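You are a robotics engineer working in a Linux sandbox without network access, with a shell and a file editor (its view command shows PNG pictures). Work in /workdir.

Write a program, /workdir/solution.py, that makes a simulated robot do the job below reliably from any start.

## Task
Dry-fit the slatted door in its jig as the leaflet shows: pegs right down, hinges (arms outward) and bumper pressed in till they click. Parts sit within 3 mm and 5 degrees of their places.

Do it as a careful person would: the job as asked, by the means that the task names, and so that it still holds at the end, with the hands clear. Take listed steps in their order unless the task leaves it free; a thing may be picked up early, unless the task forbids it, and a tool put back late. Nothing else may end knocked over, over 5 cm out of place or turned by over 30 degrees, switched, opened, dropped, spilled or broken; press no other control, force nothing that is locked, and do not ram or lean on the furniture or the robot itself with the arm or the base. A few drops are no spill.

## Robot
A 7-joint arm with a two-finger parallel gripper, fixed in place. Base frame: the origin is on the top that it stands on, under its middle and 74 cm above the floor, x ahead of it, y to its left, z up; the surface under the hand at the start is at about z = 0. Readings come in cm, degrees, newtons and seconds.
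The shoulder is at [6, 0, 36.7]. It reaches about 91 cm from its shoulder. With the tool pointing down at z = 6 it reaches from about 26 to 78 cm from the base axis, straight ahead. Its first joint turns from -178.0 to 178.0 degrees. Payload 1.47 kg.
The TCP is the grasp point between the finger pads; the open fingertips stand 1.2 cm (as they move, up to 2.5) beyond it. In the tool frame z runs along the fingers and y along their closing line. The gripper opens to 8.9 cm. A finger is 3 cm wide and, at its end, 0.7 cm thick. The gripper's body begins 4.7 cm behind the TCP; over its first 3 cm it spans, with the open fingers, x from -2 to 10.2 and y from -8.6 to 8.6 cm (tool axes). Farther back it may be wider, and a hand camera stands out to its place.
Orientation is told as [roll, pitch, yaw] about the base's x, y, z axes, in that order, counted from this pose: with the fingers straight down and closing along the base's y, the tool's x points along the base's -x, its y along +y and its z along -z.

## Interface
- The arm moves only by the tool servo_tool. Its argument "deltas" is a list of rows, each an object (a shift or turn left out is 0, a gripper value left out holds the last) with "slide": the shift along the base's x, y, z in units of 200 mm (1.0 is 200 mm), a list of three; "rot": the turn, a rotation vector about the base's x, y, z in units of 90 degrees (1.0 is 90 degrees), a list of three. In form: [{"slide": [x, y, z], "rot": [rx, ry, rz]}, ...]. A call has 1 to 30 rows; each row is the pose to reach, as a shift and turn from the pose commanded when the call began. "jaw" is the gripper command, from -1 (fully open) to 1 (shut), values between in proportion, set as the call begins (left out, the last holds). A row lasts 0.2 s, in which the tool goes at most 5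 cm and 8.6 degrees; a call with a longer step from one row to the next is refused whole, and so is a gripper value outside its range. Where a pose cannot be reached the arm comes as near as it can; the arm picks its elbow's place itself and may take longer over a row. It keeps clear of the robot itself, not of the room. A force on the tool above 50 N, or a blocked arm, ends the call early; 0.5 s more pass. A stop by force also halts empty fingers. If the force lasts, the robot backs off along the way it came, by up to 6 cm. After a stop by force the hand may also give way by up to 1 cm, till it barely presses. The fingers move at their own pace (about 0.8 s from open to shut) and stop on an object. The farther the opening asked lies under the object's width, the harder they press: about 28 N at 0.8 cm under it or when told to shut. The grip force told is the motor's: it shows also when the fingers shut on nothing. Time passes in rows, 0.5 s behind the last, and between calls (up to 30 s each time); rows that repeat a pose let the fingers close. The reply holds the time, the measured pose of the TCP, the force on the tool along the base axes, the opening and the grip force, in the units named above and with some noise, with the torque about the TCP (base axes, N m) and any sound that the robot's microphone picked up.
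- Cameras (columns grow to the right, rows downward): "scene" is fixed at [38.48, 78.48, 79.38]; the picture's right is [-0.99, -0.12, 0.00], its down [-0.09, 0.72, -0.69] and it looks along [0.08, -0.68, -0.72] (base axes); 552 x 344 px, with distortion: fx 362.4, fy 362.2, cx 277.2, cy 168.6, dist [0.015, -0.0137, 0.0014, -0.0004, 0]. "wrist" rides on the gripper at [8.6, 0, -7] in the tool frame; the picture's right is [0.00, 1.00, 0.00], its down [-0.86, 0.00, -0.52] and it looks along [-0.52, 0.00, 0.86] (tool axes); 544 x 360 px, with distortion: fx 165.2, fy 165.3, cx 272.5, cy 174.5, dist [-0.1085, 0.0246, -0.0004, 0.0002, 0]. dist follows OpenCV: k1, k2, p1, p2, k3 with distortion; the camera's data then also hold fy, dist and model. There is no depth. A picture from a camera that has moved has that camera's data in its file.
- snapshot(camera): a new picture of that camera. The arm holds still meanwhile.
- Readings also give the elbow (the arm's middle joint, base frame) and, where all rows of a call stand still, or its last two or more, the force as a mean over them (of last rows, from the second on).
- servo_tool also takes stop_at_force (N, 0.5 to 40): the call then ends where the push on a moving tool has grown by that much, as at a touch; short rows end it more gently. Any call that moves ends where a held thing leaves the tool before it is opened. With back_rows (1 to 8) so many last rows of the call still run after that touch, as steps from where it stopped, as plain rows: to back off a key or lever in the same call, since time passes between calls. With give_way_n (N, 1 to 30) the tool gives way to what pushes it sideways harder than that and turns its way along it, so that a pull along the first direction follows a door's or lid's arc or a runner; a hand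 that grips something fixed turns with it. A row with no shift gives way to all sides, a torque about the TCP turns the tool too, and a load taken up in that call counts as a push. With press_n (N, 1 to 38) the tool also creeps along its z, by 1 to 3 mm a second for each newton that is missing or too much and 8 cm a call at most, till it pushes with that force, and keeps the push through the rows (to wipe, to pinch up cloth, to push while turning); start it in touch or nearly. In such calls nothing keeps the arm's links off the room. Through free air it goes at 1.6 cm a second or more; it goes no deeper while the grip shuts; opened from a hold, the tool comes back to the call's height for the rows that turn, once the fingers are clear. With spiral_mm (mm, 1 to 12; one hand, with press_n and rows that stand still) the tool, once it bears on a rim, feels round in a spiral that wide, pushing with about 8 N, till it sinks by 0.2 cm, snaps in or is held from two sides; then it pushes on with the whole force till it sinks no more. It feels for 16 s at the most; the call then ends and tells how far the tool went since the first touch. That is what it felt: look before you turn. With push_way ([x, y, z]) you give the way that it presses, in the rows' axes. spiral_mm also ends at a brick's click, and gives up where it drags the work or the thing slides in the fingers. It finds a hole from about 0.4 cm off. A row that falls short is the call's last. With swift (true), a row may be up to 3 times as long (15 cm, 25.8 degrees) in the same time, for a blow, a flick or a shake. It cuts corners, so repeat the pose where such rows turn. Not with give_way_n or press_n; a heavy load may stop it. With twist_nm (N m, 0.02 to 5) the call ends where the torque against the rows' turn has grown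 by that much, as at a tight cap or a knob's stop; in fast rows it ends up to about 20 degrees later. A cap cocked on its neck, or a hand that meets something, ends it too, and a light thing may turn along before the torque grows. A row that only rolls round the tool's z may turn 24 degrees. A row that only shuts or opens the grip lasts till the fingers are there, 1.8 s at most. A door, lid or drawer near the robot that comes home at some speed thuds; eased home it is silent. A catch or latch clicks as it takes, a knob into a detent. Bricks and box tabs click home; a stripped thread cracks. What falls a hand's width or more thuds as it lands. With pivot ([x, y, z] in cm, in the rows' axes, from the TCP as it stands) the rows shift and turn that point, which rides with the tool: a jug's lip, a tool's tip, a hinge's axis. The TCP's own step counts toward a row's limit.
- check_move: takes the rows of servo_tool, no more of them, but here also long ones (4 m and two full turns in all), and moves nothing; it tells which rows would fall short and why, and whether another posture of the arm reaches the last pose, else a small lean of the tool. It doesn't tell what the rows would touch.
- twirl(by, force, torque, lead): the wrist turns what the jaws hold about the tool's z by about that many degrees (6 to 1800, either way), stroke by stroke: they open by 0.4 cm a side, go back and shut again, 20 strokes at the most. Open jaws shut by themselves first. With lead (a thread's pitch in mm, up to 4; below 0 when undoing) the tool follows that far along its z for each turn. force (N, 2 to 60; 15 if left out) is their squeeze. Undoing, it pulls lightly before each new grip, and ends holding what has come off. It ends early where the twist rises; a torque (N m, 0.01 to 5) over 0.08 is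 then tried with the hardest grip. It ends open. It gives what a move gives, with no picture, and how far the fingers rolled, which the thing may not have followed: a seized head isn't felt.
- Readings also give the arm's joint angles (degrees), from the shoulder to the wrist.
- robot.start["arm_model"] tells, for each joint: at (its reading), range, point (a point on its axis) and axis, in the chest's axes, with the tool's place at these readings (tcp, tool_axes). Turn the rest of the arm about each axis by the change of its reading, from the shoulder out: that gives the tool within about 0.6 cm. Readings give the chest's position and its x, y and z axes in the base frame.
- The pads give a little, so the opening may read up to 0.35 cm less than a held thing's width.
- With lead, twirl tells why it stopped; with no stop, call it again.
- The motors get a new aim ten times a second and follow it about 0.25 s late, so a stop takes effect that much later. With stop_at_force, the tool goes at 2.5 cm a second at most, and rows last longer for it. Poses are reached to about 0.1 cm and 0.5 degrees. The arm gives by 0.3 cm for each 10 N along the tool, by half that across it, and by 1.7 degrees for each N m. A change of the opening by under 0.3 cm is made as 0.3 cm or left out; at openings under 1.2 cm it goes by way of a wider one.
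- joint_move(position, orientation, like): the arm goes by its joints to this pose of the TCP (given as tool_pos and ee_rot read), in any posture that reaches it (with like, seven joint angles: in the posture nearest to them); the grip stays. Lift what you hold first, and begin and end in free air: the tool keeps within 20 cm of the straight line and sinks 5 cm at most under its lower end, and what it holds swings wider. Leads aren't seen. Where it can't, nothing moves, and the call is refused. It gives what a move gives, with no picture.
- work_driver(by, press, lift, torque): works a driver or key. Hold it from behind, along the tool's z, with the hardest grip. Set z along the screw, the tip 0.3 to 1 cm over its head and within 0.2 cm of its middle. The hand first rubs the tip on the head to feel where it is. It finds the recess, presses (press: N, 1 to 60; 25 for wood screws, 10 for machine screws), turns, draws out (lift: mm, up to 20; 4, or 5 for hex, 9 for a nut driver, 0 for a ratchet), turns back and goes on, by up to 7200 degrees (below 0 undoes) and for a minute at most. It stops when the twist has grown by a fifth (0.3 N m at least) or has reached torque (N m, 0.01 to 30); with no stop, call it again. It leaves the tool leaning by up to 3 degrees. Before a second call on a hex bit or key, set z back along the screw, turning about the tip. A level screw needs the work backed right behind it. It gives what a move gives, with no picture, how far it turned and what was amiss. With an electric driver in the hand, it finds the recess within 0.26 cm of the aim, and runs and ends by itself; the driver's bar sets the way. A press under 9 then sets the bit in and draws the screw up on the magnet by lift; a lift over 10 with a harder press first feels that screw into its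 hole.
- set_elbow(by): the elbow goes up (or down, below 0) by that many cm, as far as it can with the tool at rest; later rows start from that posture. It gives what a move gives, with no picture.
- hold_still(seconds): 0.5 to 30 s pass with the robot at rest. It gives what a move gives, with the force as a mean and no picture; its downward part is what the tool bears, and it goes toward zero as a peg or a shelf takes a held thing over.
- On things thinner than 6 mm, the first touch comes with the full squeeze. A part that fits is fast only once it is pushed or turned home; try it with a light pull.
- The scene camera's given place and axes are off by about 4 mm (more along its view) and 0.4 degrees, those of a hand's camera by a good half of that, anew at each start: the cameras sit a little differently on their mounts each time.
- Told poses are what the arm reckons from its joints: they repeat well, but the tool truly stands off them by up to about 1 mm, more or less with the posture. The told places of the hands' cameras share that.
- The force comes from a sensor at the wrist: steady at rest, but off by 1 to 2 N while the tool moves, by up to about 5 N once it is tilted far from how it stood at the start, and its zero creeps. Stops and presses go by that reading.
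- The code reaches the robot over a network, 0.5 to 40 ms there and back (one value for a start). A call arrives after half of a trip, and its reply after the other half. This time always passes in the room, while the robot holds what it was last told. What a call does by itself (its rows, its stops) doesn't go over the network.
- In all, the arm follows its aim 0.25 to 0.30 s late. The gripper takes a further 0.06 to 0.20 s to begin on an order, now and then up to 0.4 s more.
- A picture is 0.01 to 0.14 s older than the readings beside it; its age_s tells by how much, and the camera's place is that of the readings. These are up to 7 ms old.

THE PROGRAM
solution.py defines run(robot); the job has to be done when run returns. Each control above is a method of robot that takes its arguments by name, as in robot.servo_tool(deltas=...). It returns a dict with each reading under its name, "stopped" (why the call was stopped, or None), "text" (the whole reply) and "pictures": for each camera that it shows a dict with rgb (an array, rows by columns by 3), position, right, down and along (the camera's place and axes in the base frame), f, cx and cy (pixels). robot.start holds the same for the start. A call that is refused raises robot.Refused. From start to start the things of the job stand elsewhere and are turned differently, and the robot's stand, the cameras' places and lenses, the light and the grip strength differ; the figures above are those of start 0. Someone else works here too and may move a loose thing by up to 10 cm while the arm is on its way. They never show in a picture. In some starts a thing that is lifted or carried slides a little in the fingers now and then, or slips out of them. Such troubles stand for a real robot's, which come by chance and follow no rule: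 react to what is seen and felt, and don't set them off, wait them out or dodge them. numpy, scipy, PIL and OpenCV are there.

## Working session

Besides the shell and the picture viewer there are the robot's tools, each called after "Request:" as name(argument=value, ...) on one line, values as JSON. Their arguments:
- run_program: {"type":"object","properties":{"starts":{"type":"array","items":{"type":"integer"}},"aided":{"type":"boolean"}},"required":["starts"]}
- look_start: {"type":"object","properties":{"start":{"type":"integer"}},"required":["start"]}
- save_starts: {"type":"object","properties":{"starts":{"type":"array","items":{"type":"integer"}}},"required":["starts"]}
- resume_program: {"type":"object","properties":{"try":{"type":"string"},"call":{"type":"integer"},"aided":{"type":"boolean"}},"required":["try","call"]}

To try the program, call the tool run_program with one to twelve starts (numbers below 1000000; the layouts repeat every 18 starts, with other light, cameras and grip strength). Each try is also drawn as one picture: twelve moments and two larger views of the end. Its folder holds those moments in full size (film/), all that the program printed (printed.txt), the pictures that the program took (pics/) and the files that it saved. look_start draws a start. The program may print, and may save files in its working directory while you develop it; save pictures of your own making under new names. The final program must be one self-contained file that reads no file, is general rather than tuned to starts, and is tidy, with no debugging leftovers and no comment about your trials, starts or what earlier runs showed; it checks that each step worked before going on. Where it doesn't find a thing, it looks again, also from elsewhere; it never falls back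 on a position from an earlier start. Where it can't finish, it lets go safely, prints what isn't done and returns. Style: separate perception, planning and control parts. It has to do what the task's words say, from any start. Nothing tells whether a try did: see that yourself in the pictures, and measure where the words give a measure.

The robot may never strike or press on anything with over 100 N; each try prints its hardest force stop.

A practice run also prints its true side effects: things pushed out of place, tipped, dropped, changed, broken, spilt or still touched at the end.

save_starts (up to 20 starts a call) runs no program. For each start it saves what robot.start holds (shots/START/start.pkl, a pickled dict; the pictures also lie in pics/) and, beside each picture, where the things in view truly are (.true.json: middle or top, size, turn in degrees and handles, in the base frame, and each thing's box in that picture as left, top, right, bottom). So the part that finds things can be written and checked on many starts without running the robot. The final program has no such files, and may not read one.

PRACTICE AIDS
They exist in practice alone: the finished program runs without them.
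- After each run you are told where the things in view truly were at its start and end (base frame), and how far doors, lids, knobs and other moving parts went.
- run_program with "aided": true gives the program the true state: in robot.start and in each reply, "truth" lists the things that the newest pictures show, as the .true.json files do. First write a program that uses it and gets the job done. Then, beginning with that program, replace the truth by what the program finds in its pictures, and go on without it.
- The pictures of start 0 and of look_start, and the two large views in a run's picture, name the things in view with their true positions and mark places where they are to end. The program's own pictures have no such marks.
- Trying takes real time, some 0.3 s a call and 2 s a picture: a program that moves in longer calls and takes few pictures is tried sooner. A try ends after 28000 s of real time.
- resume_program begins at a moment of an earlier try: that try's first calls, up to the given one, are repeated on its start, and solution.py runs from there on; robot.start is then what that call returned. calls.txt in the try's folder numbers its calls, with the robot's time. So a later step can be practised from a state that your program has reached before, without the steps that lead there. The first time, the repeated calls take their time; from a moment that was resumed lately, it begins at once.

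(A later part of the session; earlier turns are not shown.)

```bash
cd /workdir && ls && wc -l src/*.py x_dev.py && cat src/00_base.py src/10_shape.py src/12_parts.py
```

```text
__pycache__
build.sh
dl.py
dv.py
ed.py
kin.py
lg.sh
mk.py
mo.py
pics
runs
shots
solution.py
src
st.py
start0
t1.py
t10.py
t11.py
t12.py
t13.py
t2.py
t20.py
t21.py
t3.py
t4.py
t5.py
t6.py
t7.py
t8.py
t9.py
t_body.py
tab.py
v
x_dev.py
x_survey.py
x_t1.py
  101 src/00_base.py
  156 src/10_shape.py
   84 src/12_parts.py
  249 src/20_view.py
  157 src/25_search.py
  243 src/30_bench.py
  100 src/40_kin.py
   21 src/45_room.py
   64 src/48_grasps.py
  173 src/50_plan.py
  130 src/60_arm.py
  158 src/65_scout.py
  271 src/70_job.py
   66 x_dev.py
 1973 total
"""Dry-fits the slatted door in its jig: stiles, rails, pegs, slats, hinges, bumper.

Lengths are in cm, angles in degrees, poses are 4 x 4 matrices in the robot's base frame.
The jig's frame has x from the hinge side to the bumper side and y along the stiles.
"""
import copy
import itertools
import re

import cv2
import numpy as np
from scipy.linalg import block_diag
from scipy.spatial import cKDTree
from scipy.spatial.transform import Rotation

# ======================================================================================
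# Geometry
# ======================================================================================

X, Y, Z = np.eye(3)


def unit(v):
    v = np.asarray(v, float)
    return v / np.maximum(np.linalg.norm(v, axis=-1, keepdims=True), 1e-12)


def shift(x=0.0, y=0.0, z=0.0):
    pose = np.eye(4)
    pose[:3, 3] = x, y, z
    return pose


def turn(axis, degrees):
    return twist(np.r_[0, 0, 0, unit(axis) * np.radians(degrees)])


def twist(step):
    """The pose of a shift (first three values) and a rotation vector in radians."""
    pose = shift(*step[:3])
    pose[:3, :3] = cv2.Rodrigues(np.array(step[3:], float))[0]
    return pose


def frame(x_axis, z_axis, origin=(0, 0, 0)):
    """The pose with this z axis whose x axis lies nearest to the given one."""
    z_axis = unit(z_axis)
    y_axis = unit(np.cross(z_axis, x_axis))
    pose = shift(*origin)
    pose[:3, :3] = np.c_[np.cross(y_axis, z_axis), y_axis, z_axis]
    return pose


def inverse(pose):
    result = np.eye(4)
    result[:3, :3] = pose[:3, :3].T
    result[:3, 3] = -pose[:3, :3].T @ pose[:3, 3]
    return result


def apply(pose, points):
    return np.asarray(points, float) @ pose[:3, :3].T + pose[:3, 3]


def moved(pose, step):
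    """The pose shifted and turned about its own origin, along and about the base axes."""
    result = pose.copy()
    result[:3, :3] = twist(step)[:3, :3] @ pose[:3, :3]
    result[:3, 3] += step[:3]
    return result


def difference(pose, start):
    """The step for which moved(start, step) is pose."""
    rotation = Rotation.from_matrix(pose[:3, :3] @ start[:3, :3].T).as_rotvec()
    return np.r_[pose[:3, 3] - start[:3, 3], rotation]


def gap(pose, other):
    """The distance and the angle between two poses."""
    step = difference(pose, other)
    return np.linalg.norm(step[:3]), np.degrees(np.linalg.norm(step[3:]))


def raised(pose, height):
    return shift(z=height) @ pose


def heading(vector):
    return np.degrees(np.arctan2(vector[1], vector[0]))


def lean(vector):
    """The angle between a direction and straight up."""
    return np.degrees(np.arccos(np.clip(unit(vector)[2], -1, 1)))


def wrap(degrees):
    return (degrees + 180) % 360 - 180


# ======================================================================================
# Perception: the shapes of the things
# ======================================================================================

def patch(x0, x1, y0, y1, z, step=1.0):
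    """Points spread over a level rectangle."""
    xs, ys = (np.linspace(a, b, int(abs(b - a) / step) + 1) for a, b in ((x0, x1), (y0, y1)))
    return np.array([(x, y, z) for x in xs for y in ys])


def box_points(box, step):
    """Points spread over a box's faces."""
    axes = [np.linspace(a, b, int(np.ceil(abs(b - a) / step)) + 1) for a, b in np.reshape(box, (3, 2))]
    grid = np.stack(np.meshgrid(*axes), -1).reshape(-1, 3)
    return grid[((grid == grid.min(0)) | (grid == grid.max(0))).any(1)]


class Solid:
    """A union of boxes (x0, x1, y0, y1, z0, z1) and upright cylinders (x, y, radius, z0, z1),
    less the bores, which are given like the cylinders."""

    def __init__(self, boxes=(), rounds=(), bores=()):
        self.boxes = np.sort(np.array(boxes, float).reshape(-1, 3, 2), axis=2)
        self.rounds, self.bores = (np.array(each, float).reshape(-1, 5) for each in (rounds, bores))
        bounds = [*self.boxes, *([(x - r, x + r), (y - r, y + r), (a, b)] for x, y, r, a, b in self.rounds)]
        self.low, self.high = np.min(bounds, axis=(0, 2)), np.max(bounds, axis=(0, 2))
        self.corners = np.array(list(itertools.product(*zip(self.low, self.high))))
        self.middle, self.radius = (self.low + self.high) / 2, np.linalg.norm(self.high - self.low) / 2

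    def distance(self, points):
        """Each point's distance from the solid; below zero inside."""
        def nearest(over):
            each = np.linalg.norm(np.maximum(over, 0), axis=-1) + np.minimum(over.max(-1), 0)
            return each.min(1, initial=np.inf)

        def over_rounds(x, y, radius, low, high):
            radial = np.hypot(points[:, :1] - x, points[:, 1:2] - y) - radius
            return np.stack([radial, np.maximum(low - points[:, 2:], points[:, 2:] - high)], -1)

        over_boxes = np.maximum(self.boxes[:, :, 0] - points[:, None], points[:, None] - self.boxes[:, :, 1])
        whole = np.minimum(nearest(over_boxes), nearest(over_rounds(*self.rounds.T)))
        return np.maximum(whole, -nearest(over_rounds(*self.bores.T[:4], np.inf)))

    def skin(self, step):
        """Points spread over the solid's faces."""
        pieces = [box_points(box, step) for box in self.boxes]
        for x, y, radius, low, high in self.rounds:
            angles = np.radians(np.arange(0, 360, 15))
            ring = np.c_[x + radius * np.cos(angles), y + radius * np.sin(angles), 0 * angles]
            pieces += [ring + z * Z for z in np.linspace(low, high, int((high - low) / step) + 2)]
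        return np.concatenate(pieces)

    def hides(self, points, eye):
        """Whether the solid lies between each point and the eye."""
        ray = eye - points
        ray = np.where(np.abs(ray) < 1e-9, 1e-9, ray)
        hidden = np.zeros(len(points), bool)
        a, b = (self.low - points) / ray, (self.high - points) / ray
        near = np.maximum(np.minimum(a, b).max(1), 0) < np.minimum(np.maximum(a, b).min(1), 1)
        if not near.any():
            return hidden
        points, ray = points[near, None], ray[near, None]
        if len(self.boxes):
            a, b = (self.boxes[:, :, 0] - points) / ray, (self.boxes[:, :, 1] - points) / ray
            hit = np.maximum(np.minimum(a, b).max(2), 0) < np.minimum(np.maximum(a, b).min(2), 1)
            hidden[near] = hit.any(1)
        if len(self.rounds):
            offset = points[..., :2] - self.rounds[:, :2]
            square = (ray[..., :2] ** 2).sum(-1)
            middle = -(offset * ray[..., :2]).sum(-1) / square
            half = np.sqrt(np.maximum(middle ** 2 - ((offset ** 2).sum(-1) - self.rounds[:, 2] ** 2) / square, 0))
            a, b = ((self.rounds[:, k] - points[..., 2]) / ray[..., 2] for k in (3, 4))
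            enter = np.maximum(np.maximum(np.minimum(a, b), middle - half), 0)
            hidden[near] |= (enter < np.minimum(np.minimum(np.maximum(a, b), middle + half), 1)).any(1)
        return hidden


class Shape(Solid):
    """A solid with its edges, and with circles (middle, normal, radius) drawn on it for screw heads.
    paint lists (colour, points that show it); twins are the turns that leave the shape as it is.
    Edges under floor lie in shadow and tell nothing."""

    def __init__(self, boxes=(), rounds=(), bores=(), circles=(), paint=(), twins=(), step=0.3, floor=-np.inf):
        super().__init__(boxes, rounds, bores)
        self.step, self.paint, self.twins = step, paint, [np.eye(4), *twins]
        self.is_round = not len(self.boxes)
        pieces = [self._box_edges(box) for box in self.boxes]
        for x, y, radius, low, high in self.rounds:
            for z, side in ((low, -1), (high, 1)):
                points, along, out = self._ring((x, y, z), Z, radius)
                pieces.append(self._creases(points, along, out, np.tile(side * Z, (len(out), 1))))
        plain = sum(len(piece[0]) for piece in pieces)
        mouths = [((x, y, high), Z, radius) for x, y, radius, _, high in self.bores]
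        for middle, normal, radius in [*mouths, *circles]:
            points, along, out = self._ring(middle, normal, radius)
            pieces.append((points, along, np.tile(normal, (len(out), 1))))
        points, along, out = (np.concatenate(column) for column in zip(*pieces))
        keep = np.unique(np.round(np.c_[points / step * 1.5, np.abs(along)]), axis=0, return_index=True)[1]
        keep = np.sort(keep)
        self.points, self.along, self.out = points[keep], along[keep], out[keep]
        self.telling = np.where(keep < plain, 1.0, 12 * step) * (self.points[:, 2] > floor)
        self.cloud = self.skin(3 * step)

    def _ring(self, middle, normal, radius):
        count = max(16, int(2 * np.pi * radius / self.step))
        angle = np.arange(count) * 2 * np.pi / count
        axes = frame(np.roll(normal, 1), normal)[:3, :3]
        out = np.c_[np.cos(angle), np.sin(angle)] @ axes[:, :2].T
        return middle + radius * out, np.cross(normal, out), out

    def _box_edges(self, box):
        edges = []
        for axis in range(3):
            first, second = (axis + 1) % 3, (axis + 2) % 3
            count = int((box[axis, 1] - box[axis, 0]) / self.step)
            for i, j in itertools.product((0, 1), repeat=2):
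                points = np.zeros((count, 3))
                points[:, axis] = np.interp(np.arange(count) + 0.5, (0, count), box[axis])
                points[:, first], points[:, second] = box[first, i], box[second, j]
                ones = np.ones((count, 1))
                axes = np.eye(3)
                edges.append(self._creases(points, ones * axes[axis], ones * axes[first] * (2 * i - 1),
                                           ones * axes[second] * (2 * j - 1)))
        return [np.concatenate(column) for column in zip(*edges)]

    def _creases(self, points, along, first, second):
        """Keeps the points at which the whole solid has an edge, with the way out of it."""
        ways = np.stack([first + second, first - second, second - first, -first - second], 1)
        free = self.distance((points[:, None] + 0.01 * ways).reshape(-1, 3)).reshape(-1, 4) > 0
        keep = free.sum(1) % 2 == 1
        return points[keep], along[keep], unit((ways * free[..., None]).sum(1)[keep])

    def apart(self, pose, other):
        """How far the shape's corners lie apart at two poses, whichever way round it is taken."""
        corners = self.corners * (Z if self.is_round else 1)
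        return min(np.linalg.norm(apply(pose @ twin, corners) - apply(other, corners), axis=1).max()
                   for twin in self.twins)

    def edges(self, eye):
        """The edge points that show from the eye, their directions, their ways out and how telling they are."""
        pieces = [(self.points, self.along, self.out, self.telling)]
        for x, y, radius, low, high in self.rounds:
            away = np.hypot(eye[0] - x, eye[1] - y)
            if away > 1.5 * radius:
                count = max(3, int((high - low) / self.step))
                heights = np.interp(np.arange(count) + 0.5, (0, count), (low, high))
                for side in (-1, 1):
                    angle = np.arctan2(eye[1] - y, eye[0] - x) + side * np.arccos(radius / away)
                    out = np.tile((np.cos(angle), np.sin(angle), 0), (count, 1))
                    points = radius * out + (x, y, 0) + heights[:, None] * Z
                    pieces.append((points, np.tile(Z, (count, 1)), out, np.ones(count)))
        points, along, out, telling = (np.concatenate(column) for column in zip(*pieces))
        shown = ~self.hides(points + 0.012 * out, eye)
        return points[shown], along[shown], out[shown], telling[shown]


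SLAT_ROWS = (-8.35, -4.175, 0.0, 4.175, 8.35)
HALF_TURN = turn(Z, 180)


def stile_shape(holes):
    """A stile with its notches toward +x and its laps open upward."""
    boxes = [(-2.5, 2.5, -16, 16, -0.9, -0.3), (-2.5, 1.5, -11.45, 11.45, -0.3, 0.9),
             (-2.5, 2.5, -16, -11.45, -0.3, 0), (-2.5, 2.5, 11.45, 16, -0.3, 0)]
    ends = np.r_[-11.45, np.add.outer(SLAT_ROWS, (-1.05, 1.05)).ravel(), 11.45]
    boxes += [(1.5, 2.5, a, b, -0.3, 0.9) for a, b in ends.reshape(-1, 2)]
    bores = [(0, y, 0.51, -2, 0) for y in (-13.75, 13.75)] + [(*hole, -0.3, 0.9) for hole in holes]
    return Shape(boxes, bores=bores,
                 paint=[("oak", np.r_[patch(-2, 1, -5, 5, 0.9, 1.5), patch(-1.5, 1.5, -15, 15, 0.3, 3)])])


def jig_shape():
    boxes = [(-14, 14, -18, 18, 0, 2), (-6.92, 6.92, -11.42, 11.42, 2, 2.58)]
    for x, y in itertools.product((-1, 1), repeat=2):
        boxes += [(12.08 * x, 13.62 * x, 8.45 * y, 15 * y, 2, 2.62), (4.45 * x, 11.5 * x, 16.08 * y, 17.58 * y, 2, 2.62)]
    fences = np.r_[patch(-12.85, -12.85, 9.5, 14, 2.6), patch(-10.5, -5.5, 16.8, 16.8, 2.6)]
    paint = [("red", fences), ("red", fences * (1, -1, 1)), ("grey", patch(-5, 5, -10, 10, 2.6, 4)),
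             ("fibre", np.r_[patch(-9.5, -9.5, -14, 14, 2, 3), patch(9.5, 9.5, -14, 14, 2, 3)])]
    return Shape(boxes, paint=paint, step=0.4, floor=0.1)


JIG = jig_shape()
HINGE_STILE = stile_shape([(-0.7, y, 1.32) for y in (-7.8, 7.8)])
BUMPER_STILE = stile_shape([(-0.6, 0, 0.52)])
RAIL = Shape([(-12, 12, -2.25, 2.25, 0, 0.9), (-6.95, 6.95, -2.25, 2.25, -0.9, 0)],
             bores=[(x, 0, 0.51, -2, 0.9) for x in (-9.5, 9.5)],
             paint=[("oak", patch(-11, 11, -1.4, 1.4, 0.9, 2))], twins=[HALF_TURN])
SLAT = Shape([(-7.95, 7.95, -1, 1, -0.58, 0.58)], paint=[("walnut", patch(-7.4, 7.4, -0.5, 0.5, 0.6))],
             twins=[HALF_TURN, turn(X, 180), turn(Y, 180)])
PEG = Shape(rounds=[(0, 0, 0.47, -1.8, 1.8)], paint=[("beech", np.outer(np.linspace(-0.3, 1.6, 6), Z))],
            twins=[turn(X, 180)], step=0.15)
HINGE = Shape([(0.48, 1.83, -2.28, 2.28, 0.02, 0.2), (-1.05, 0.18, -0.62, 0.62, 0.1, 5.03),
               (-1.42, -1.2, -1.54, 1.54, 2.78, 4.42)], [(0, 0, 1.2, -0.95, 0.12)],
              circles=[((1.13, y, 0.24), Z, 0.31) for y in (-1.73, 1.73)]
              + [((0.28, 0, z), X, 0.33) for z in (2.48, 4.26)],
              paint=[("steel", np.r_[patch(1.2, 1.2, -1.2, 1.2, 0.2, 0.6), [(-0.4, 0, z) for z in (1.5, 3, 4.5, 5)]])],
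              step=0.15)
BUMPER = Shape(rounds=[(0, 0, 0.78, 0.02, 0.98), (0, 0, 0.47, -0.9, 0.02)],
               paint=[("black", np.r_[patch(-0.3, 0.3, -0.3, 0.3, 0.35, 0.3), patch(-0.3, 0.3, -0.3, 0.3, 0.7, 0.3)])],
               step=0.12)
SLAT_BOARD = Shape([(-13, 13, -16, 16, 0, 1.2), (-12, 4, -6, -3, 1.2, 2.5), (-11, 12, -14.5, -8.5, 1.2, 2.5)],
                   bores=[(x, -4.5, 0.53, 1.2, 2.5) for x in (-10, -6, -2, 2)]
                   + [(x, -11.5, radius, 1.2, 2.5) for x, radius in ((-7.5, 1.35), (1.5, 1.35), (9, 0.55))],
                   paint=[("green", np.r_[patch(-12, 12, -7.2, -7.2, 1.2, 2), patch(6, 12, -6, -2, 1.2, 2)]),
                          ("fibre", np.r_[patch(-10, 11, -14, -9, 2.5, 3), patch(-11, 3, -5.5, -3.5, 2.5, 2)])],
                   step=0.4, floor=0.1)
FRAME_BOARD = Shape([(-15, 15, -17, 17, 0, 1.2)], paint=[("green", patch(-14, 14, -16, 16, 1.2, 4))],
                    twins=[HALF_TURN], step=0.4, floor=0.1)


class Body:
    """A shape at a pose."""

    def __init__(self, shape, pose):
        self.shape, self.pose = shape, pose

    @property
    def place(self):
        return self.pose[:3, 3]

    def distance(self, points, within=3.0):
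        """Each point's distance from the body; told only roughly where it is over within."""
        local = apply(inverse(self.pose), points)
        result = np.maximum(self.shape.low - local, local - self.shape.high).max(1)
        near = result < within
        if near.any():
            result[near] = self.shape.distance(local[near])
        return result

    def hides(self, points, eye):
        back = inverse(self.pose)
        return self.shape.hides(apply(back, points), apply(back, eye))


def finger_reach(opening):
    """How far the fingertips stand beyond the TCP at this opening."""
    return float(np.interp(opening, (0, 1, 2, 3.5, 5, 6, 7, 8, 8.9),
                           (2.43, 2.49, 2.51, 2.46, 2.3, 2.12, 1.88, 1.56, 1.22)))
```

```bash
cd /workdir && cat src/30_bench.py src/40_kin.py
```

```text
# ======================================================================================
# Perception: the kinds of parts, their seats in the jig, and what is on the bench
# ======================================================================================

# Stretches of the bench in the jig's frame: x0, x1, y0, y1.
FRAME_SIDE, SLAT_SIDE, JIG_TOP = (-60, -14, -20, 18), (14, 56, -24, 19), (-14, 14, -24, 20)


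def resting(shape, attitude):
    """The shape in this attitude on the ground, with its middle over the origin."""
    x, y, _ = apply(attitude, shape.middle)
    return shift(-x, -y, -apply(attitude, shape.cloud)[:, 2].min()) @ attitude


def lying(shape, roll, middle):
    """The shape on its side, rolled about its z axis, with its middle as low as it gets."""
    poses = (resting(shape, turn(Y, tilt) @ turn(Z, roll)) for tilt in range(72, 109, 3))
    return min(poses, key=lambda pose: apply(pose, middle)[2])


class Kind:
    """A kind of part. It is sought in its sockets on the slat board, then in its rests, spun in steps;
    a sighting counts from the score trust on. entry is how far above its seat it may first touch."""

    def __init__(self, name, shape, count, home, rests, spin, trust, entry, sockets=()):
        self.name, self.shape, self.count, self.home = name, shape, count, home
        self.rests = [resting(shape, rest) for rest in rests]
        self.spin, self.trust, self.entry, self.sockets = spin, trust, entry, sockets
        self.is_small = bool(sockets)


HINGE_STILES = Kind("hinge stile", HINGE_STILE, 1, FRAME_SIDE, [UPRIGHT], 2, 0.38, 0.62)
BUMPER_STILES = Kind("bumper stile", BUMPER_STILE, 1, FRAME_SIDE, [UPRIGHT], 2, 0.38, 0.62)
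RAILS = Kind("rail", RAIL, 2, FRAME_SIDE, [UPRIGHT], 2, 0.4, 0.9)
SLATS = Kind("slat", SLAT, 5, SLAT_SIDE, [UPRIGHT], 3, 0.42, 1.2)
PEGS = Kind("peg", PEG, 4, SLAT_SIDE, [UPRIGHT, turn(Y, 90)], 12, 0.28, 1.8,
            [shift(x, -4.5, 3.0) for x in (-10, -6, -2, 2)])
HINGES = Kind("hinge", HINGE, 2, SLAT_SIDE,
              [UPRIGHT] + [lying(HINGE, roll, (-0.2, 0, 1.8)) for roll in range(0, 360, 30)], 10, 0.36, 0.95,
              [shift(x, -11.5, 2.5) for x in (-7.5, 1.5)])
BUMPERS = Kind("bumper", BUMPER, 1, SLAT_SIDE, [UPRIGHT, turn(Y, 90)], 20, 0.33, 0.9, [shift(9, -11.5, 2.5)])
KINDS = (HINGE_STILES, BUMPER_STILES, RAILS, SLATS, PEGS, HINGES, BUMPERS)
LOOKALIKES = {HINGE_STILES: BUMPER_STILE, BUMPER_STILES: HINGE_STILE}


class Part(Body):
    def __init__(self, kind, pose):
        super().__init__(kind.shape, pose)
        self.kind, self.score, self.seat, self.is_level = kind, 0.0, None, False

    @property
    def middle(self):
        return apply(self.pose, self.shape.middle)


class Seat:
    """Where a part belongs in the jig. It follows its bearers: (seat, spot in the jig's frame)."""

    def __init__(self, kind, drawn, bearers=()):
        self.kind, self.drawn, self.bearers, self.part = kind, drawn, bearers, None

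    @property
    def is_open(self):
        return not self.part and all(seat.part for seat, _ in self.bearers)

    def pose(self, jig):
        step = np.zeros(6)
        if self.bearers:
            drawn = np.array([spot for _, spot in self.bearers], float)
            truly = np.array([apply(inverse(jig.pose) @ seat.part.pose @ inverse(seat.drawn), spot)
                              for seat, spot in self.bearers])
            step[:2] = (truly - drawn).mean(0)[:2]
            if not self.kind.shape.is_round:
                step[5] = np.radians(wrap(heading(truly[1] - truly[0]) - heading(drawn[1] - drawn[0])))
        return jig.pose @ moved(self.drawn, step)

    def holds(self, part, jig):
        """Whether the part, as last seen, sits here. A small one may still stand proud."""
        pose = self.pose(jig)
        if not self.kind.is_small:
            return part.shape.apart(part.pose, pose) < 0.28
        spun = abs(np.degrees(difference(part.pose, pose)[5]))
        return part.shape.apart(part.pose, pose) < 0.7 and (part.shape.is_round or spun < 3.5)

    def book(self, part, jig):
        pose = self.pose(jig)
        twin = min(part.shape.twins, key=lambda twin: gap(part.pose @ twin, pose)[1])
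        part.pose, part.seat, self.part = pose if self.kind.is_small else part.pose @ twin, self, part


def leaflet_steps():
    """The seats in the leaflet's order."""
    left = Seat(HINGE_STILES, shift(-9.5, 0, 2.9))
    right = Seat(BUMPER_STILES, shift(9.5, 0, 2.9) @ HALF_TURN)
    rails = {y: Seat(RAILS, shift(0, y, 2.9), [(left, (-9.5, y, 2.9)), (right, (9.5, y, 2.9))])
             for y in (13.75, -13.75)}
    pegs = [Seat(PEGS, shift(x, y, 3.8), [(stile, (x, y, 2.9)), (rails[y], (x, y, 3.8))])
            for y in rails for x, stile in ((-9.5, left), (9.5, right))]
    slats = [Seat(SLATS, shift(0, y, 3.18), [(left, (-7.5, y, 3.8)), (right, (7.5, y, 3.8))]) for y in SLAT_ROWS]
    hinges = [Seat(HINGES, shift(-10.2, y, 3.8), [(left, (-10.2, y + end, 3.8)) for end in (-1, 1)])
              for y in (7.8, -7.8)]
    bumper = Seat(BUMPERS, shift(10.1, 0, 3.8), [(right, (10.1, 0, 3.8))])
    return [left, right, *rails.values(), *pegs, *slats, *hinges, bumper]


class Bench:
    """The jig, the boards and the parts, as last seen."""

    def __init__(self):
        self.jig, self.boards, self.parts = None, [], []
        self.seats = leaflet_steps()

    @property
    def fixtures(self):
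        return [self.jig, *self.boards]

    @property
    def bodies(self):
        return self.fixtures + self.parts

    @property
    def landmarks(self):
        """What stands still and shows sharp edges."""
        return ([body for body in self.fixtures if body.shape is not FRAME_BOARD]
                + [part for part in self.parts if part.seat and not part.kind.is_small])

    def sockets(self, kind):
        """The poses at which something holds a part of the kind: on the slat board, and in the jig."""
        return ([board.pose @ socket for board in self.boards if board.shape is SLAT_BOARD for socket in kind.sockets]
                + [seat.pose(self.jig) for seat in self.seats if seat.kind is kind and seat.is_open])

    def at(self, x, y, z=0.0):
        return apply(self.jig.pose, (x, y, z))

    def around(self, point, reach):
        """The stretch of the bench within reach of a point."""
        x, y, _ = apply(inverse(self.jig.pose), point)
        return x - reach, x + reach, y - reach, y + reach

    def loose(self, kind):
        return [part for part in self.parts if part.kind is kind and not part.seat]

    def missing(self, kind):
        return kind.count - sum(part.kind is kind for part in self.parts)

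    def room(self, points, but=()):
        """How far each point stays from the table, the leaflet (it leans back behind the jig) and all else."""
        _, y, z = apply(inverse(self.jig.pose), points).T
        result = np.minimum(z, np.maximum((21.8 - y) * 0.866 + z * 0.5, z - 27))
        for body in self.bodies:
            if body not in but:
                result = np.minimum(result, body.distance(points))
        return result

    def ground(self, spots):
        """The height of what a part would lie on, at these spots in the jig's frame."""
        points = apply(self.jig.pose, np.c_[spots.reshape(-1, 2), np.zeros(spots.size // 2)])
        heights = np.zeros(len(points))
        for height in (1.2, 2.0, 2.55, 3.8):
            for body in self.fixtures + [part for part in self.parts if part.seat]:
                heights[body.distance(points + (height - 0.3) * Z, 0) < 0] = height
        return heights.reshape(spots.shape[:-1])

    def rate(self, part, views, masks=None):
        """How well the views bear the part out at its pose, from 0 to 1."""
        others = [body for body in self.bodies if body is not part]
        borne = support(part, views, others, masks)
        if part.kind in LOOKALIKES and support(Body(LOOKALIKES[part.kind], part.pose), views, others, masks) > borne:
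            return 0.0
        return borne * np.sqrt(colour_match(part, views, others))

    def rests_soundly(self, part):
        """Whether the part neither floats nor sticks in something."""
        room = self.room(apply(part.pose, part.shape.cloud), [part])
        return room.min() < 0.5 and np.mean(room < -0.3) < 0.1

    def level(self, part, views):
        """Sets the part upright on what is under it, if the views fit that as well."""
        local = inverse(self.jig.pose) @ part.pose
        part.is_level = False
        if lean(local[:3, 2]) < 15:
            holes = [inverse(self.jig.pose) @ pose for pose in self.sockets(part.kind)]
            heights = [hole[2, 3] for hole in holes if np.linalg.norm(hole[:3, 3] - local[:3, 3]) < 0.7]
            heights.append(self.ground(apply(local, part.shape.cloud)[:, :2]).max() + part.kind.rests[0][2, 3])
            trial = Part(part.kind, self.jig.pose @ frame(local[:3, 0], Z, (*local[:2, 3], heights[0])))
            others = [body for body in self.bodies if body is not part]
            fit(trial, views, FLAT, (3, 2), others)
            if abs(heights[0] - local[2, 3]) < 0.6 and support(trial, views, others) > 0.92 * support(part, views, others):
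                part.pose, part.is_level = trial.pose, True

    def refit(self, part, views, belief=spread(0.3, 0.3, 5, 5)):
        """Follows a known part into new views. Returns whether they show it."""
        before = part.pose
        fit(part, views, FLAT if part.is_level else belief, (4, 3, 2), self.bodies)
        part.score = self.rate(part, views)
        if part.score < 0.9 * part.kind.trust:
            part.pose = before
        return part.pose is not before

    def candidates(self, kind, views, limits, count, close=False):
        """The likeliest parts of a kind in a stretch, besides the known ones; best first.
        Close up they may be several poses of one thing."""
        def apart(pose, other):
            if close:
                return shape.apart(pose, other) > min(2.5, 0.5 * shape.radius)
            return np.linalg.norm(apply(pose, shape.middle) - apply(other, shape.middle)) > min(3, shape.radius)

        shape = kind.shape
        chart = Chart(views, self.jig.pose, limits, 0.1 + 0.6 * shape.step, shape.radius, self.parts, self.fixtures)
        spins = np.arange(0, 180 if len(shape.twins) > 1 else 360, kind.spin)
        found = []
        for _, pose in chart.search(shape, kind.rests, spins, count, apart, self.ground):
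            part = Part(kind, pose)
            fit(part, views, spread(1, 0.5, 10, 10), (4, 3, 2), self.bodies)
            if self.rests_soundly(part):
                part.score = self.rate(part, views, chart.masks)
                found.append(part)
        return sorted(found, key=lambda part: -part.score)

    def in_sockets(self, kind, views):
        """The parts of a kind that the views show standing in their sockets."""
        found = []
        for socket in self.sockets(kind):
            part = Part(kind, socket)
            if all(np.linalg.norm(other.middle - part.middle) > 1 for other in self.parts):
                fit(part, views, spread(0.08, 0.02, 0.03, 5), (3, 2), self.bodies)
                part.score = self.rate(part, views)
                found.append(part)
        return found

    def adopt(self, found, views, share=1.0):
        """Takes in, while any are missing, the found parts that score this share of their trust."""
        new = []
        for part in found:
            alone = all(other.distance(apply(part.pose, part.shape.cloud)).min() > -0.25
                        and np.linalg.norm(other.middle - part.middle) > 0.8 for other in self.parts if not other.seat)
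            if self.missing(part.kind) and part.score > share * part.kind.trust and alone:
                self.level(part, views)
                self.parts.append(part)
                new.append(part)
        return new


# ======================================================================================
# Planning: what the arm can reach, and with how much room
# ======================================================================================

FINGERS_DOWN = turn(Y, 180)


def tool_pose(place, facing, pitch=0.0):
    """The tool at a place, its camera looking toward a heading, its fingers swung that way by pitch."""
    return shift(*place) @ turn(Z, facing) @ turn(Y, -pitch) @ FINGERS_DOWN


def backed(tool, distance):
    return tool @ shift(z=-distance)


class Kinematics:
    """The arm's joints, from the model that the robot gives at the start."""

    def __init__(self, start):
        model = start["arm_model"]
        chest = frame(start["chest axes"][0], start["chest axes"][2], start["chest position"])
        self.zero, self.limits = np.array(model["at"]), np.array(model["range"])
        self.points = apply(chest, model["point"])
        self.axes = unit(np.array(model["axis"]) @ chest[:3, :3].T)
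        self.tool = chest @ frame(model["tool_axes"][0], model["tool_axes"][2], model["tcp"])
        self.shoulder = self.points[1]

    def outward(self, point):
        """The level way from the shoulder to a point."""
        return (point - self.shoulder) * (1, 1, 0)

    def chain(self, joints):
        """The tool's pose, and each joint's place and axis."""
        rotation, offset = np.eye(3), np.zeros(3)
        points, axes = np.zeros((7, 3)), np.zeros((7, 3))
        for k, angle in enumerate(np.radians(joints - self.zero)):
            points[k], axes[k] = rotation @ self.points[k] + offset, rotation @ self.axes[k]
            rotation = rotation @ cv2.Rodrigues(self.axes[k] * angle)[0]
            offset = points[k] - rotation @ self.points[k]
        pose = shift(*offset)
        pose[:3, :3] = rotation
        return pose @ self.tool, points, axes

    def solve(self, pose, seed):
        """The joints near the seed that reach the pose with the elbow's swing held, or None."""
        joints = np.array(seed, float)
        for _ in range(60):
            tool, points, axes = self.chain(joints)
            error = np.r_[pose[:3, 3] - tool[:3, 3], 20 * cv2.Rodrigues(pose[:3, :3] @ tool[:3, :3].T)[0].ravel()]
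            if np.abs(error).max() < 0.02:
                return joints
            rates = np.r_[np.cross(axes, tool[:3, 3] - points).T, 20 * axes.T]
            rates[:, 2] = 0
            step = np.degrees(rates.T @ np.linalg.solve(rates @ rates.T + 0.3 * np.eye(6), error))
            joints += step / max(1, np.abs(step).max() / 20)
            joints[3] = max(joints[3], 24)
        return None

    def slack(self, joints):
        """By how many degrees the joints stay inside their ranges."""
        margins = np.minimum(joints - self.limits[:, 0], self.limits[:, 1] - joints)
        return min((margins - (0, 0, 0, 0, 10, 0, 10)).min() - 2, joints[3] - 32)

    def posture(self, pose):
        """The joints that reach the pose with the elbow up and the wrist twisted least, or None."""
        toward = pose[:3, 3] - 24.7 * pose[:3, 2] - self.shoulder
        if np.linalg.norm(toward) > 72.6:
            return None
        bearing = heading(toward)
        spin = wrap(bearing - heading(pose[:3, 1]) - 90)
        for wrist in (0, 70, -70):
            joints = self.solve(pose, (bearing, 25, 0, 115, wrist, 40, spin - wrist))
            if joints is not None:
                joints[4:] = wrap(joints[4:])
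                if self.slack(joints) > 0 and abs(joints[4]) < 135:
                    return joints
        return None

    def route(self, joints, start, goal, goal_joints):
        """Tool poses along the straight line from start to goal, turning as the joints best allow."""
        count = int(max(np.abs(goal_joints - joints).max() / 5, gap(start, goal)[0] / 2.5, 1))
        shares = np.arange(1, count + 1) / count
        rough = [self.chain(joints + share * (goal_joints - joints))[0] for share in np.r_[0, shares]]
        swept = sum(np.degrees(difference(b, a)[5]) for a, b in zip(rough, rough[1:]))
        whole = goal[:3, :3] @ start[:3, :3].T
        spin = np.degrees(np.arctan2(whole[1, 0] - whole[0, 1], whole[0, 0] + whole[1, 1]))
        spin += 360 * np.round((swept - spin) / 360)
        rest = difference(turn(Z, -spin) @ goal, start)[3:]
        nearest = min(26, *(np.linalg.norm(self.outward(end[:3, 3])) for end in (start, goal)))
        poses = []
        for share in shares:
            pose = turn(Z, share * spin) @ twist(np.r_[0, 0, 0, share * rest]) @ start
            pose[:3, 3] = start[:3, 3] + share * (goal[:3, 3] - start[:3, 3])
            out = self.outward(pose[:3, 3])
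            pose[:3, 3] += unit(out) * max(0, nearest - np.linalg.norm(out))
            poses.append(pose)
        return poses
```

```bash
cd /workdir && cat src/45_room.py src/48_grasps.py src/50_plan.py
```

```text
FULLY_OPEN = 8.9
WRIST_CAMERA = np.array([8.6, 0, -7])
HAND_BODY = np.concatenate([box_points((-2.2, 2.2, -6, 6, -8, -4.7), 1.5), box_points((-3.9, 3.9, -6.4, 6.4, -16, -7.7), 2),
                            box_points((6.8, 10.3, -1.8, 1.8, -10, -5), 1.2), box_points((-6.8, -4, -2, 2, -15, -9.5), 2),
                            box_points((-4.6, 4.6, -4.6, 4.6, -30, -16), 3.1)])


def finger_points(opening):
    """Points on the fingers and their links, in the tool's frame."""
    tip, half = finger_reach(opening), opening / 2
    one = np.concatenate([box_points((-1.5, 1.5, half, half + 0.7, tip - 3.6, tip), 0.6),
                          box_points((-1.1, 1.1, half + 0.7, half + 1.2, tip - 3.6, tip - 1.2), 0.8),
                          box_points((-1.9, 1.9, half + 0.4, half + 2.0, tip - 5.8, tip - 3.9), 1.3),
                          box_points((-2, 2, half, 5.6 + 0.34 * opening, -7.7, min(-4.7, tip - 6)), 1.4)])
    return np.r_[one, one * (1, -1, 1)]


def hand_points(opening):
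    return np.r_[HAND_BODY, finger_points(opening)]


class Grasp:
    """A way to take a part: the tool comes to entry (in the part's frame) with that opening,
    and once it has shut to width the part stands at held (in the tool's frame)."""

    def __init__(self, entry, opening, held, width, cost):
        self.entry, self.opening, self.held, self.width, self.cost = entry, opening, held, width, cost


def grasps_of(shape, closings, spots, pitches, depths, rolls=(0,), spare=0.65):
    """Grasps whose fingertips go a depth past a spot, pitched about the closing line from the part's top.
    With a roll the fingers come askew about the part's z axis and turn the part as they shut."""
    skin, grasps = shape.skin(0.7 * shape.step), []

    def between(tips, margin):
        local = apply(inverse(tips), skin)
        return local[(np.abs(local[:, 0]) < 1.5 + margin) & (local[:, 2] < margin)]

    def tool_at(tips, points, width):
        return tips @ shift(0, (points[:, 1].min() + points[:, 1].max()) / 2, -finger_reach(width))

    for closing, spot, pitch, depth in itertools.product(closings, np.array(spots, float), pitches, depths):
        way = apply(turn(closing, pitch), -Z)
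        tips = frame(np.cross(closing, way), way, spot + depth * way)
        sure, maybe = between(tips, -0.1), between(tips, 0.15)
        if len(sure) < 4 or np.ptp(maybe[:, 1]) - np.ptp(sure[:, 1]) > 0.1 or sure[:, 2].min() < -5:
            continue
        width = np.ptp(sure[:, 1])
        faces = [sure[np.abs(sure[:, 1] - side) < 0.05] for side in (sure[:, 1].min(), sure[:, 1].max())]
        bearing = min(np.ptp(face[:, ::2], axis=0).sum() for face in faces)
        cost = 2 / (0.2 + bearing) + 0.1 * np.linalg.norm((spot - shape.middle)[:2]) + 0.025 * min(abs(pitch), 30)
        for roll, flip in itertools.product(rolls, (np.eye(4), HALF_TURN)):
            askew = shift(*spot) @ turn(Z, roll) @ shift(*-spot) @ tips
            swept = between(askew, 0.15)
            grasps.append(Grasp(tool_at(askew, swept, width) @ flip, np.ptp(swept[:, 1]) + 2 * spare,
                                inverse(tool_at(tips, sure, width) @ flip), width, cost + 0.025 * abs(roll)))
    return sorted(grasps, key=lambda grasp: grasp.cost)


def either_way(*values):
    return sorted({sign * value for value in values for sign in (1, -1)})


def stile_grasps(shape):
    return grasps_of(shape, [X], [(0, y, 0.9) for y in either_way(0, 2.09, 4.18, 6.26)], either_way(0, 15), (0.95, 0.6))


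FROM_ABOVE = {
    HINGE_STILES: stile_grasps(HINGE_STILE),
    BUMPER_STILES: stile_grasps(BUMPER_STILE),
    RAILS: grasps_of(RAIL, [Y], [(x, 0, 0.9) for x in either_way(0, 2, 4)], either_way(0, 15), (0.95, 0.6)),
    SLATS: grasps_of(SLAT, [Y], [(x, 0, 0.58) for x in either_way(0, 2.5, 4.8)], either_way(0, 15), (0.85, 0.5), spare=0.55),
    PEGS: grasps_of(PEG, [Y], [(0, 0, 1.8)], either_way(0, 10, 20), (1.4, 1.0)),
    HINGES: grasps_of(HINGE, [X, Y], [(-0.5, 0, 5.03)], either_way(0, 15), (2.1,)),
    BUMPERS: grasps_of(BUMPER, [Y], [(0, 0, 0.98)], either_way(0, 10), (0.72, 0.5)),
}
FROM_THE_SIDE = {
    PEGS: grasps_of(PEG, [Y], [(0, 0, z) for z in (0, 0.8, 1.5)], either_way(30, 45, 60, 90), (-0.9, -0.6, -0.3, 0, 0.25)),
    HINGES: grasps_of(HINGE, [X, Y], [(-0.45, 0, 3.6)], either_way(35, 45, 55, 65, 75, 90), (-0.3, 0.1, 0.5, 0.9),
                      either_way(0, 12, 24), spare=0.5),
    BUMPERS: grasps_of(BUMPER, [Y], [(x, 0, 0.5) for x in either_way(0, 0.4, 0.8, 1.2)], either_way(30, 37, 45, 90),
                       (-0.45, -0.3, -0.15, 0, 0.15, 0.3, 0.55)),
}


class Move:
    """A planned pick and place: the part taken as standing at stance, and set down at target."""

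    def __init__(self, part, grasp, stance, target, cost):
        self.part, self.grasp, self.stance, self.target, self.cost = part, grasp, stance, target, cost


class Planner:
    """Chooses where to look from, how to take a part, and which way to go."""

    def __init__(self, kinematics, bench):
        self.kinematics, self.bench = kinematics, bench

    def posture(self, tool):
        """The joints for a pose of the tool, if it is within reach and the arm keeps off everything."""
        joints = self.kinematics.posture(tool)
        if joints is None or self.bench.jig is None:
            return joints
        places = self.kinematics.chain(joints)[1][2:6]
        links = np.concatenate([np.linspace(a, b, 6) for a, b in zip(places, places[1:])])
        return joints if self.bench.room(links, self.bench.bodies).min() > 7 else None

    def lookout(self, point, height, now, earlier=()):
        """A pose of the tool that shows the point from about that high, unlike the earlier views."""
        options = []
        for facing, ahead, aside in itertools.product(range(0, 360, 30), (-0.1, 0.15, 0.45), either_way(0, 0.45, 0.9)):
            spun = turn(Z, heading(self.bench.jig.pose[:3, 0]) + facing)
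            ray = apply(spun, (ahead, aside, -1))
            cost = 3 * (ahead - 0.15) ** 2 + aside ** 2 + 0.25 * (1 + spun[:3, 0] @ now[:3, 0])
            for view in earlier:
                cost += 1.2 * np.exp(-(np.linalg.norm(unit(ray) - unit(point - view.eye)) / 0.4) ** 2)
                cost += 0.4 * max(0, -spun[:3, 0] @ view.tool[:3, 0]) ** 2
            for more in (0, 3, 7):
                tool = shift(*(point - (height + more) * ray)) @ spun @ FINGERS_DOWN @ shift(*-WRIST_CAMERA)
                options.append((cost + 0.15 * more, tool))
        hand = hand_points(FULLY_OPEN)
        for _, tool in sorted(options, key=lambda option: option[0]):
            if self.bench.room(apply(tool, hand)).min() > 1.5 and self.posture(tool) is not None:
                return tool
        return None

    def path(self, joints, start, goal, goal_joints, opening, part=None):
        """Poses from start to goal: up, across as low as is safe, and down. part is in the hand."""
        points = hand_points(opening)
        if part:
            points = np.r_[points, apply(inverse(start) @ part.pose, part.shape.cloud)]
        lowest = min(start[2, 3], goal[2, 3])
        margin, floor = (1.0, 6.2 if self.bench.missing(HINGES) else 4.5) if part else (1.5, 9.5)
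        for height in lowest + np.array([0, 1, 2, 3, 4.5, 6, 8, 11, 15, 20]):
            up, over = (raised(end, max(0, height - end[2, 3])) for end in (start, goal))
            route = [up, *self.kinematics.route(joints, up, over, goal_joints)]
            swept = np.concatenate([apply(pose, points) for pose in route])
            if swept[:, 2].min() > floor and self.bench.room(swept, [part]).min() > margin:
                break
        return route + [goal]

    def _tightness(self, tool, grasp, part, at, least=0.08):
        """What it costs to come in or go out with the open hand around the part; None where there is no room."""
        fingers = finger_points(grasp.opening)
        near = np.r_[finger_points(grasp.width), fingers, fingers - 1.5 * Z, fingers - 3.5 * Z]
        room = self.bench.room(apply(tool, near), [part]).min()
        if room < least:
            return None
        body = np.r_[HAND_BODY, fingers[fingers[:, 2] < -1.5]]
        far = min(self.bench.room(apply(tool, body), [part]).min(), Body(part.shape, at).distance(apply(tool, body)).min())
        if far < 0.5:
            return None
        joints = self.posture(tool)
        if joints is None or self.posture(backed(tool, 5)) is None:
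            return None
        return 2 * max(0, 0.3 - room) + 0.5 * max(0, 1.2 - far) + 0.03 * max(0, 15 - self.kinematics.slack(joints))

    def stances(self, part):
        """The poses that the part may be taken to stand at."""
        if not part.shape.is_round:
            return [part.pose]
        axis = part.pose[:3, 2]
        if lean(axis) < 25 or lean(axis) > 155:
            axis = axis * np.sign(axis[2]) if len(part.shape.twins) > 1 else axis
            return [frame(self.bench.jig.pose[:3, 0], axis, part.place) @ turn(Z, spin) for spin in (0, 90, 45, 135)]
        return [frame(-Z, axis, part.place) @ twin for twin in part.shape.twins]

    def move(self, part, grasps, targets, most_tilt=80):
        """The cheapest way to bring the part to one of the targets (pose, cost), or None."""
        best, tried = None, 0
        for grasp, stance in itertools.product(grasps, self.stances(part)):
            if tried > 24 or best and (grasp.cost > best.cost or tried > 8):
                break
            tool = stance @ grasp.entry
            ends = [(cost + self._strain(target @ inverse(grasp.held), tool), target) for target, cost in targets
                    if lean(-(target @ inverse(grasp.held))[:3, 2]) < most_tilt]
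            taking = self._tightness(tool, grasp, part, stance) if ends and lean(-tool[:3, 2]) < 70 else None
            if taking is None:
                continue
            for cost, target in sorted(ends, key=lambda end: end[0])[:8]:
                leaving = self._tightness(target @ inverse(grasp.held), grasp, part, target)
                if leaving is not None:
                    tried += 1
                    cost += grasp.cost + taking + leaving
                    if not best or cost < best.cost:
                        best = Move(part, grasp, stance, target, cost)
                    break
        return best

    def _strain(self, tool, before):
        """What a pose of the tool costs: fingers that point back at the robot, and turning on the way."""
        out = unit(self.kinematics.outward(tool[:3, 3]))
        return 0.5 * (np.linalg.norm(tool[:2, 2]) - tool[:3, 2] @ out) + gap(tool, before)[1] / 600

    def into_seat(self, part, seat):
        pose = seat.pose(self.bench.jig)
        if part.shape.is_round:
            targets = [(pose @ turn(Z, spin), 0.2 * (spin % 90 > 0)) for spin in range(0, 360, 45)]
        else:
            targets = [(pose @ twin, 0) for twin in part.shape.twins if twin[2, 2] > 0]
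        return self.move(part, FROM_ABOVE[part.kind], targets)

    def prod(self, spot, now, part):
        """The tool's pose for pressing the shut fingertips straight down on a spot of the part."""
        for pitch, spin in itertools.product((0, 10, 20), (0, 90, -90, 180, 45, -45, 135, -135)):
            tool = tool_pose(spot, heading(np.cross(Z, now[:3, 1])) + 180 + spin) @ shift(z=-finger_reach(0))
            out = self.kinematics.outward(spot)
            tool = shift(*spot) @ turn(np.cross(Z, out), pitch) @ shift(*-spot) @ tool
            if self.bench.room(apply(tool, hand_points(0)), [part]).min() > 0.3 and self.posture(tool) is not None:
                return tool
        return None

    def free_spots(self, part):
        """Open places on the boards, handy for the arm; best first."""
        spots = []
        disc = patch(-1, 1, -1, 1, 0, 0.25) * (part.shape.radius + 2.5)
        for board in self.bench.boards:
            for spot in apply(board.pose, patch(-7, 7, -9, 9, 1.2, 3.5)):
                if self.bench.room(spot + disc + Z, [part]).min() > 0.9:
                    handy = abs(np.linalg.norm(self.kinematics.outward(spot)) - 48)
                    spots.append((handy + 0.2 * np.linalg.norm(spot - part.place), spot))
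        return [spot for _, spot in sorted(spots, key=lambda entry: entry[0])]

    def stand_up(self, part):
        """A move that stands a lying part on its foot in an open place."""
        targets = [(shift(*spot) @ turn(Z, spin) @ part.kind.rests[0], 0.1 * rank)
                   for rank, spot in enumerate(self.free_spots(part)[:2]) for spin in range(0, 360, 30)]
        return self.move(part, FROM_THE_SIDE[part.kind], targets, 76)

    def lay_out(self, part):
        """A move that lays a part in an open place, with its top toward the robot."""
        targets = []
        for spot in self.free_spots(part)[:2]:
            inward = heading(-self.kinematics.outward(spot))
            for rest, off in itertools.product(part.kind.rests[1:], (0, 30, -30)):
                rolls = np.arange(0, 360, 180) if part.shape.is_round else [0]
                targets += [(shift(*spot) @ turn(Z, inward + off) @ rest @ turn(Z, roll), abs(off) / 100) for roll in rolls]
        return self.move(part, FROM_THE_SIDE[part.kind], targets, 40)

    def drag(self, part):
        """The tool's pose for pressing the shut fingertips on a far part, and the way to draw it nearer."""
        top = part.shape.high[2] * Z
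        long = np.eye(3)[np.argmax(part.shape.high)]
        for pitch, along in itertools.product((0, 15, 25, 32, 40, 48), (0, 2.5, -2.5, 5, -5)):
            spot = apply(part.pose, top + along * long)
            out = self.kinematics.outward(spot)
            tool = tool_pose(spot, heading(-out), -pitch) @ shift(1.5 * (pitch > 0), 0, -finger_reach(0))
            way = -unit(out) * np.clip(np.linalg.norm(out) - 66, 5, 16)
            if self.posture(tool) is not None and self.posture(backed(tool, 3)) is not None:
                cloud = apply(part.pose, part.shape.cloud)
                others = [other for other in self.bench.parts if other is not part] + [self.bench.jig]
                for share in (1, 0.75, 0.5, 0.3):
                    swept = np.concatenate([cloud + step * way for step in np.linspace(0.2, share, 5)])
                    if all(other.distance(swept).min() > 0.7 for other in others):
                        return tool, share * way
        return None
```

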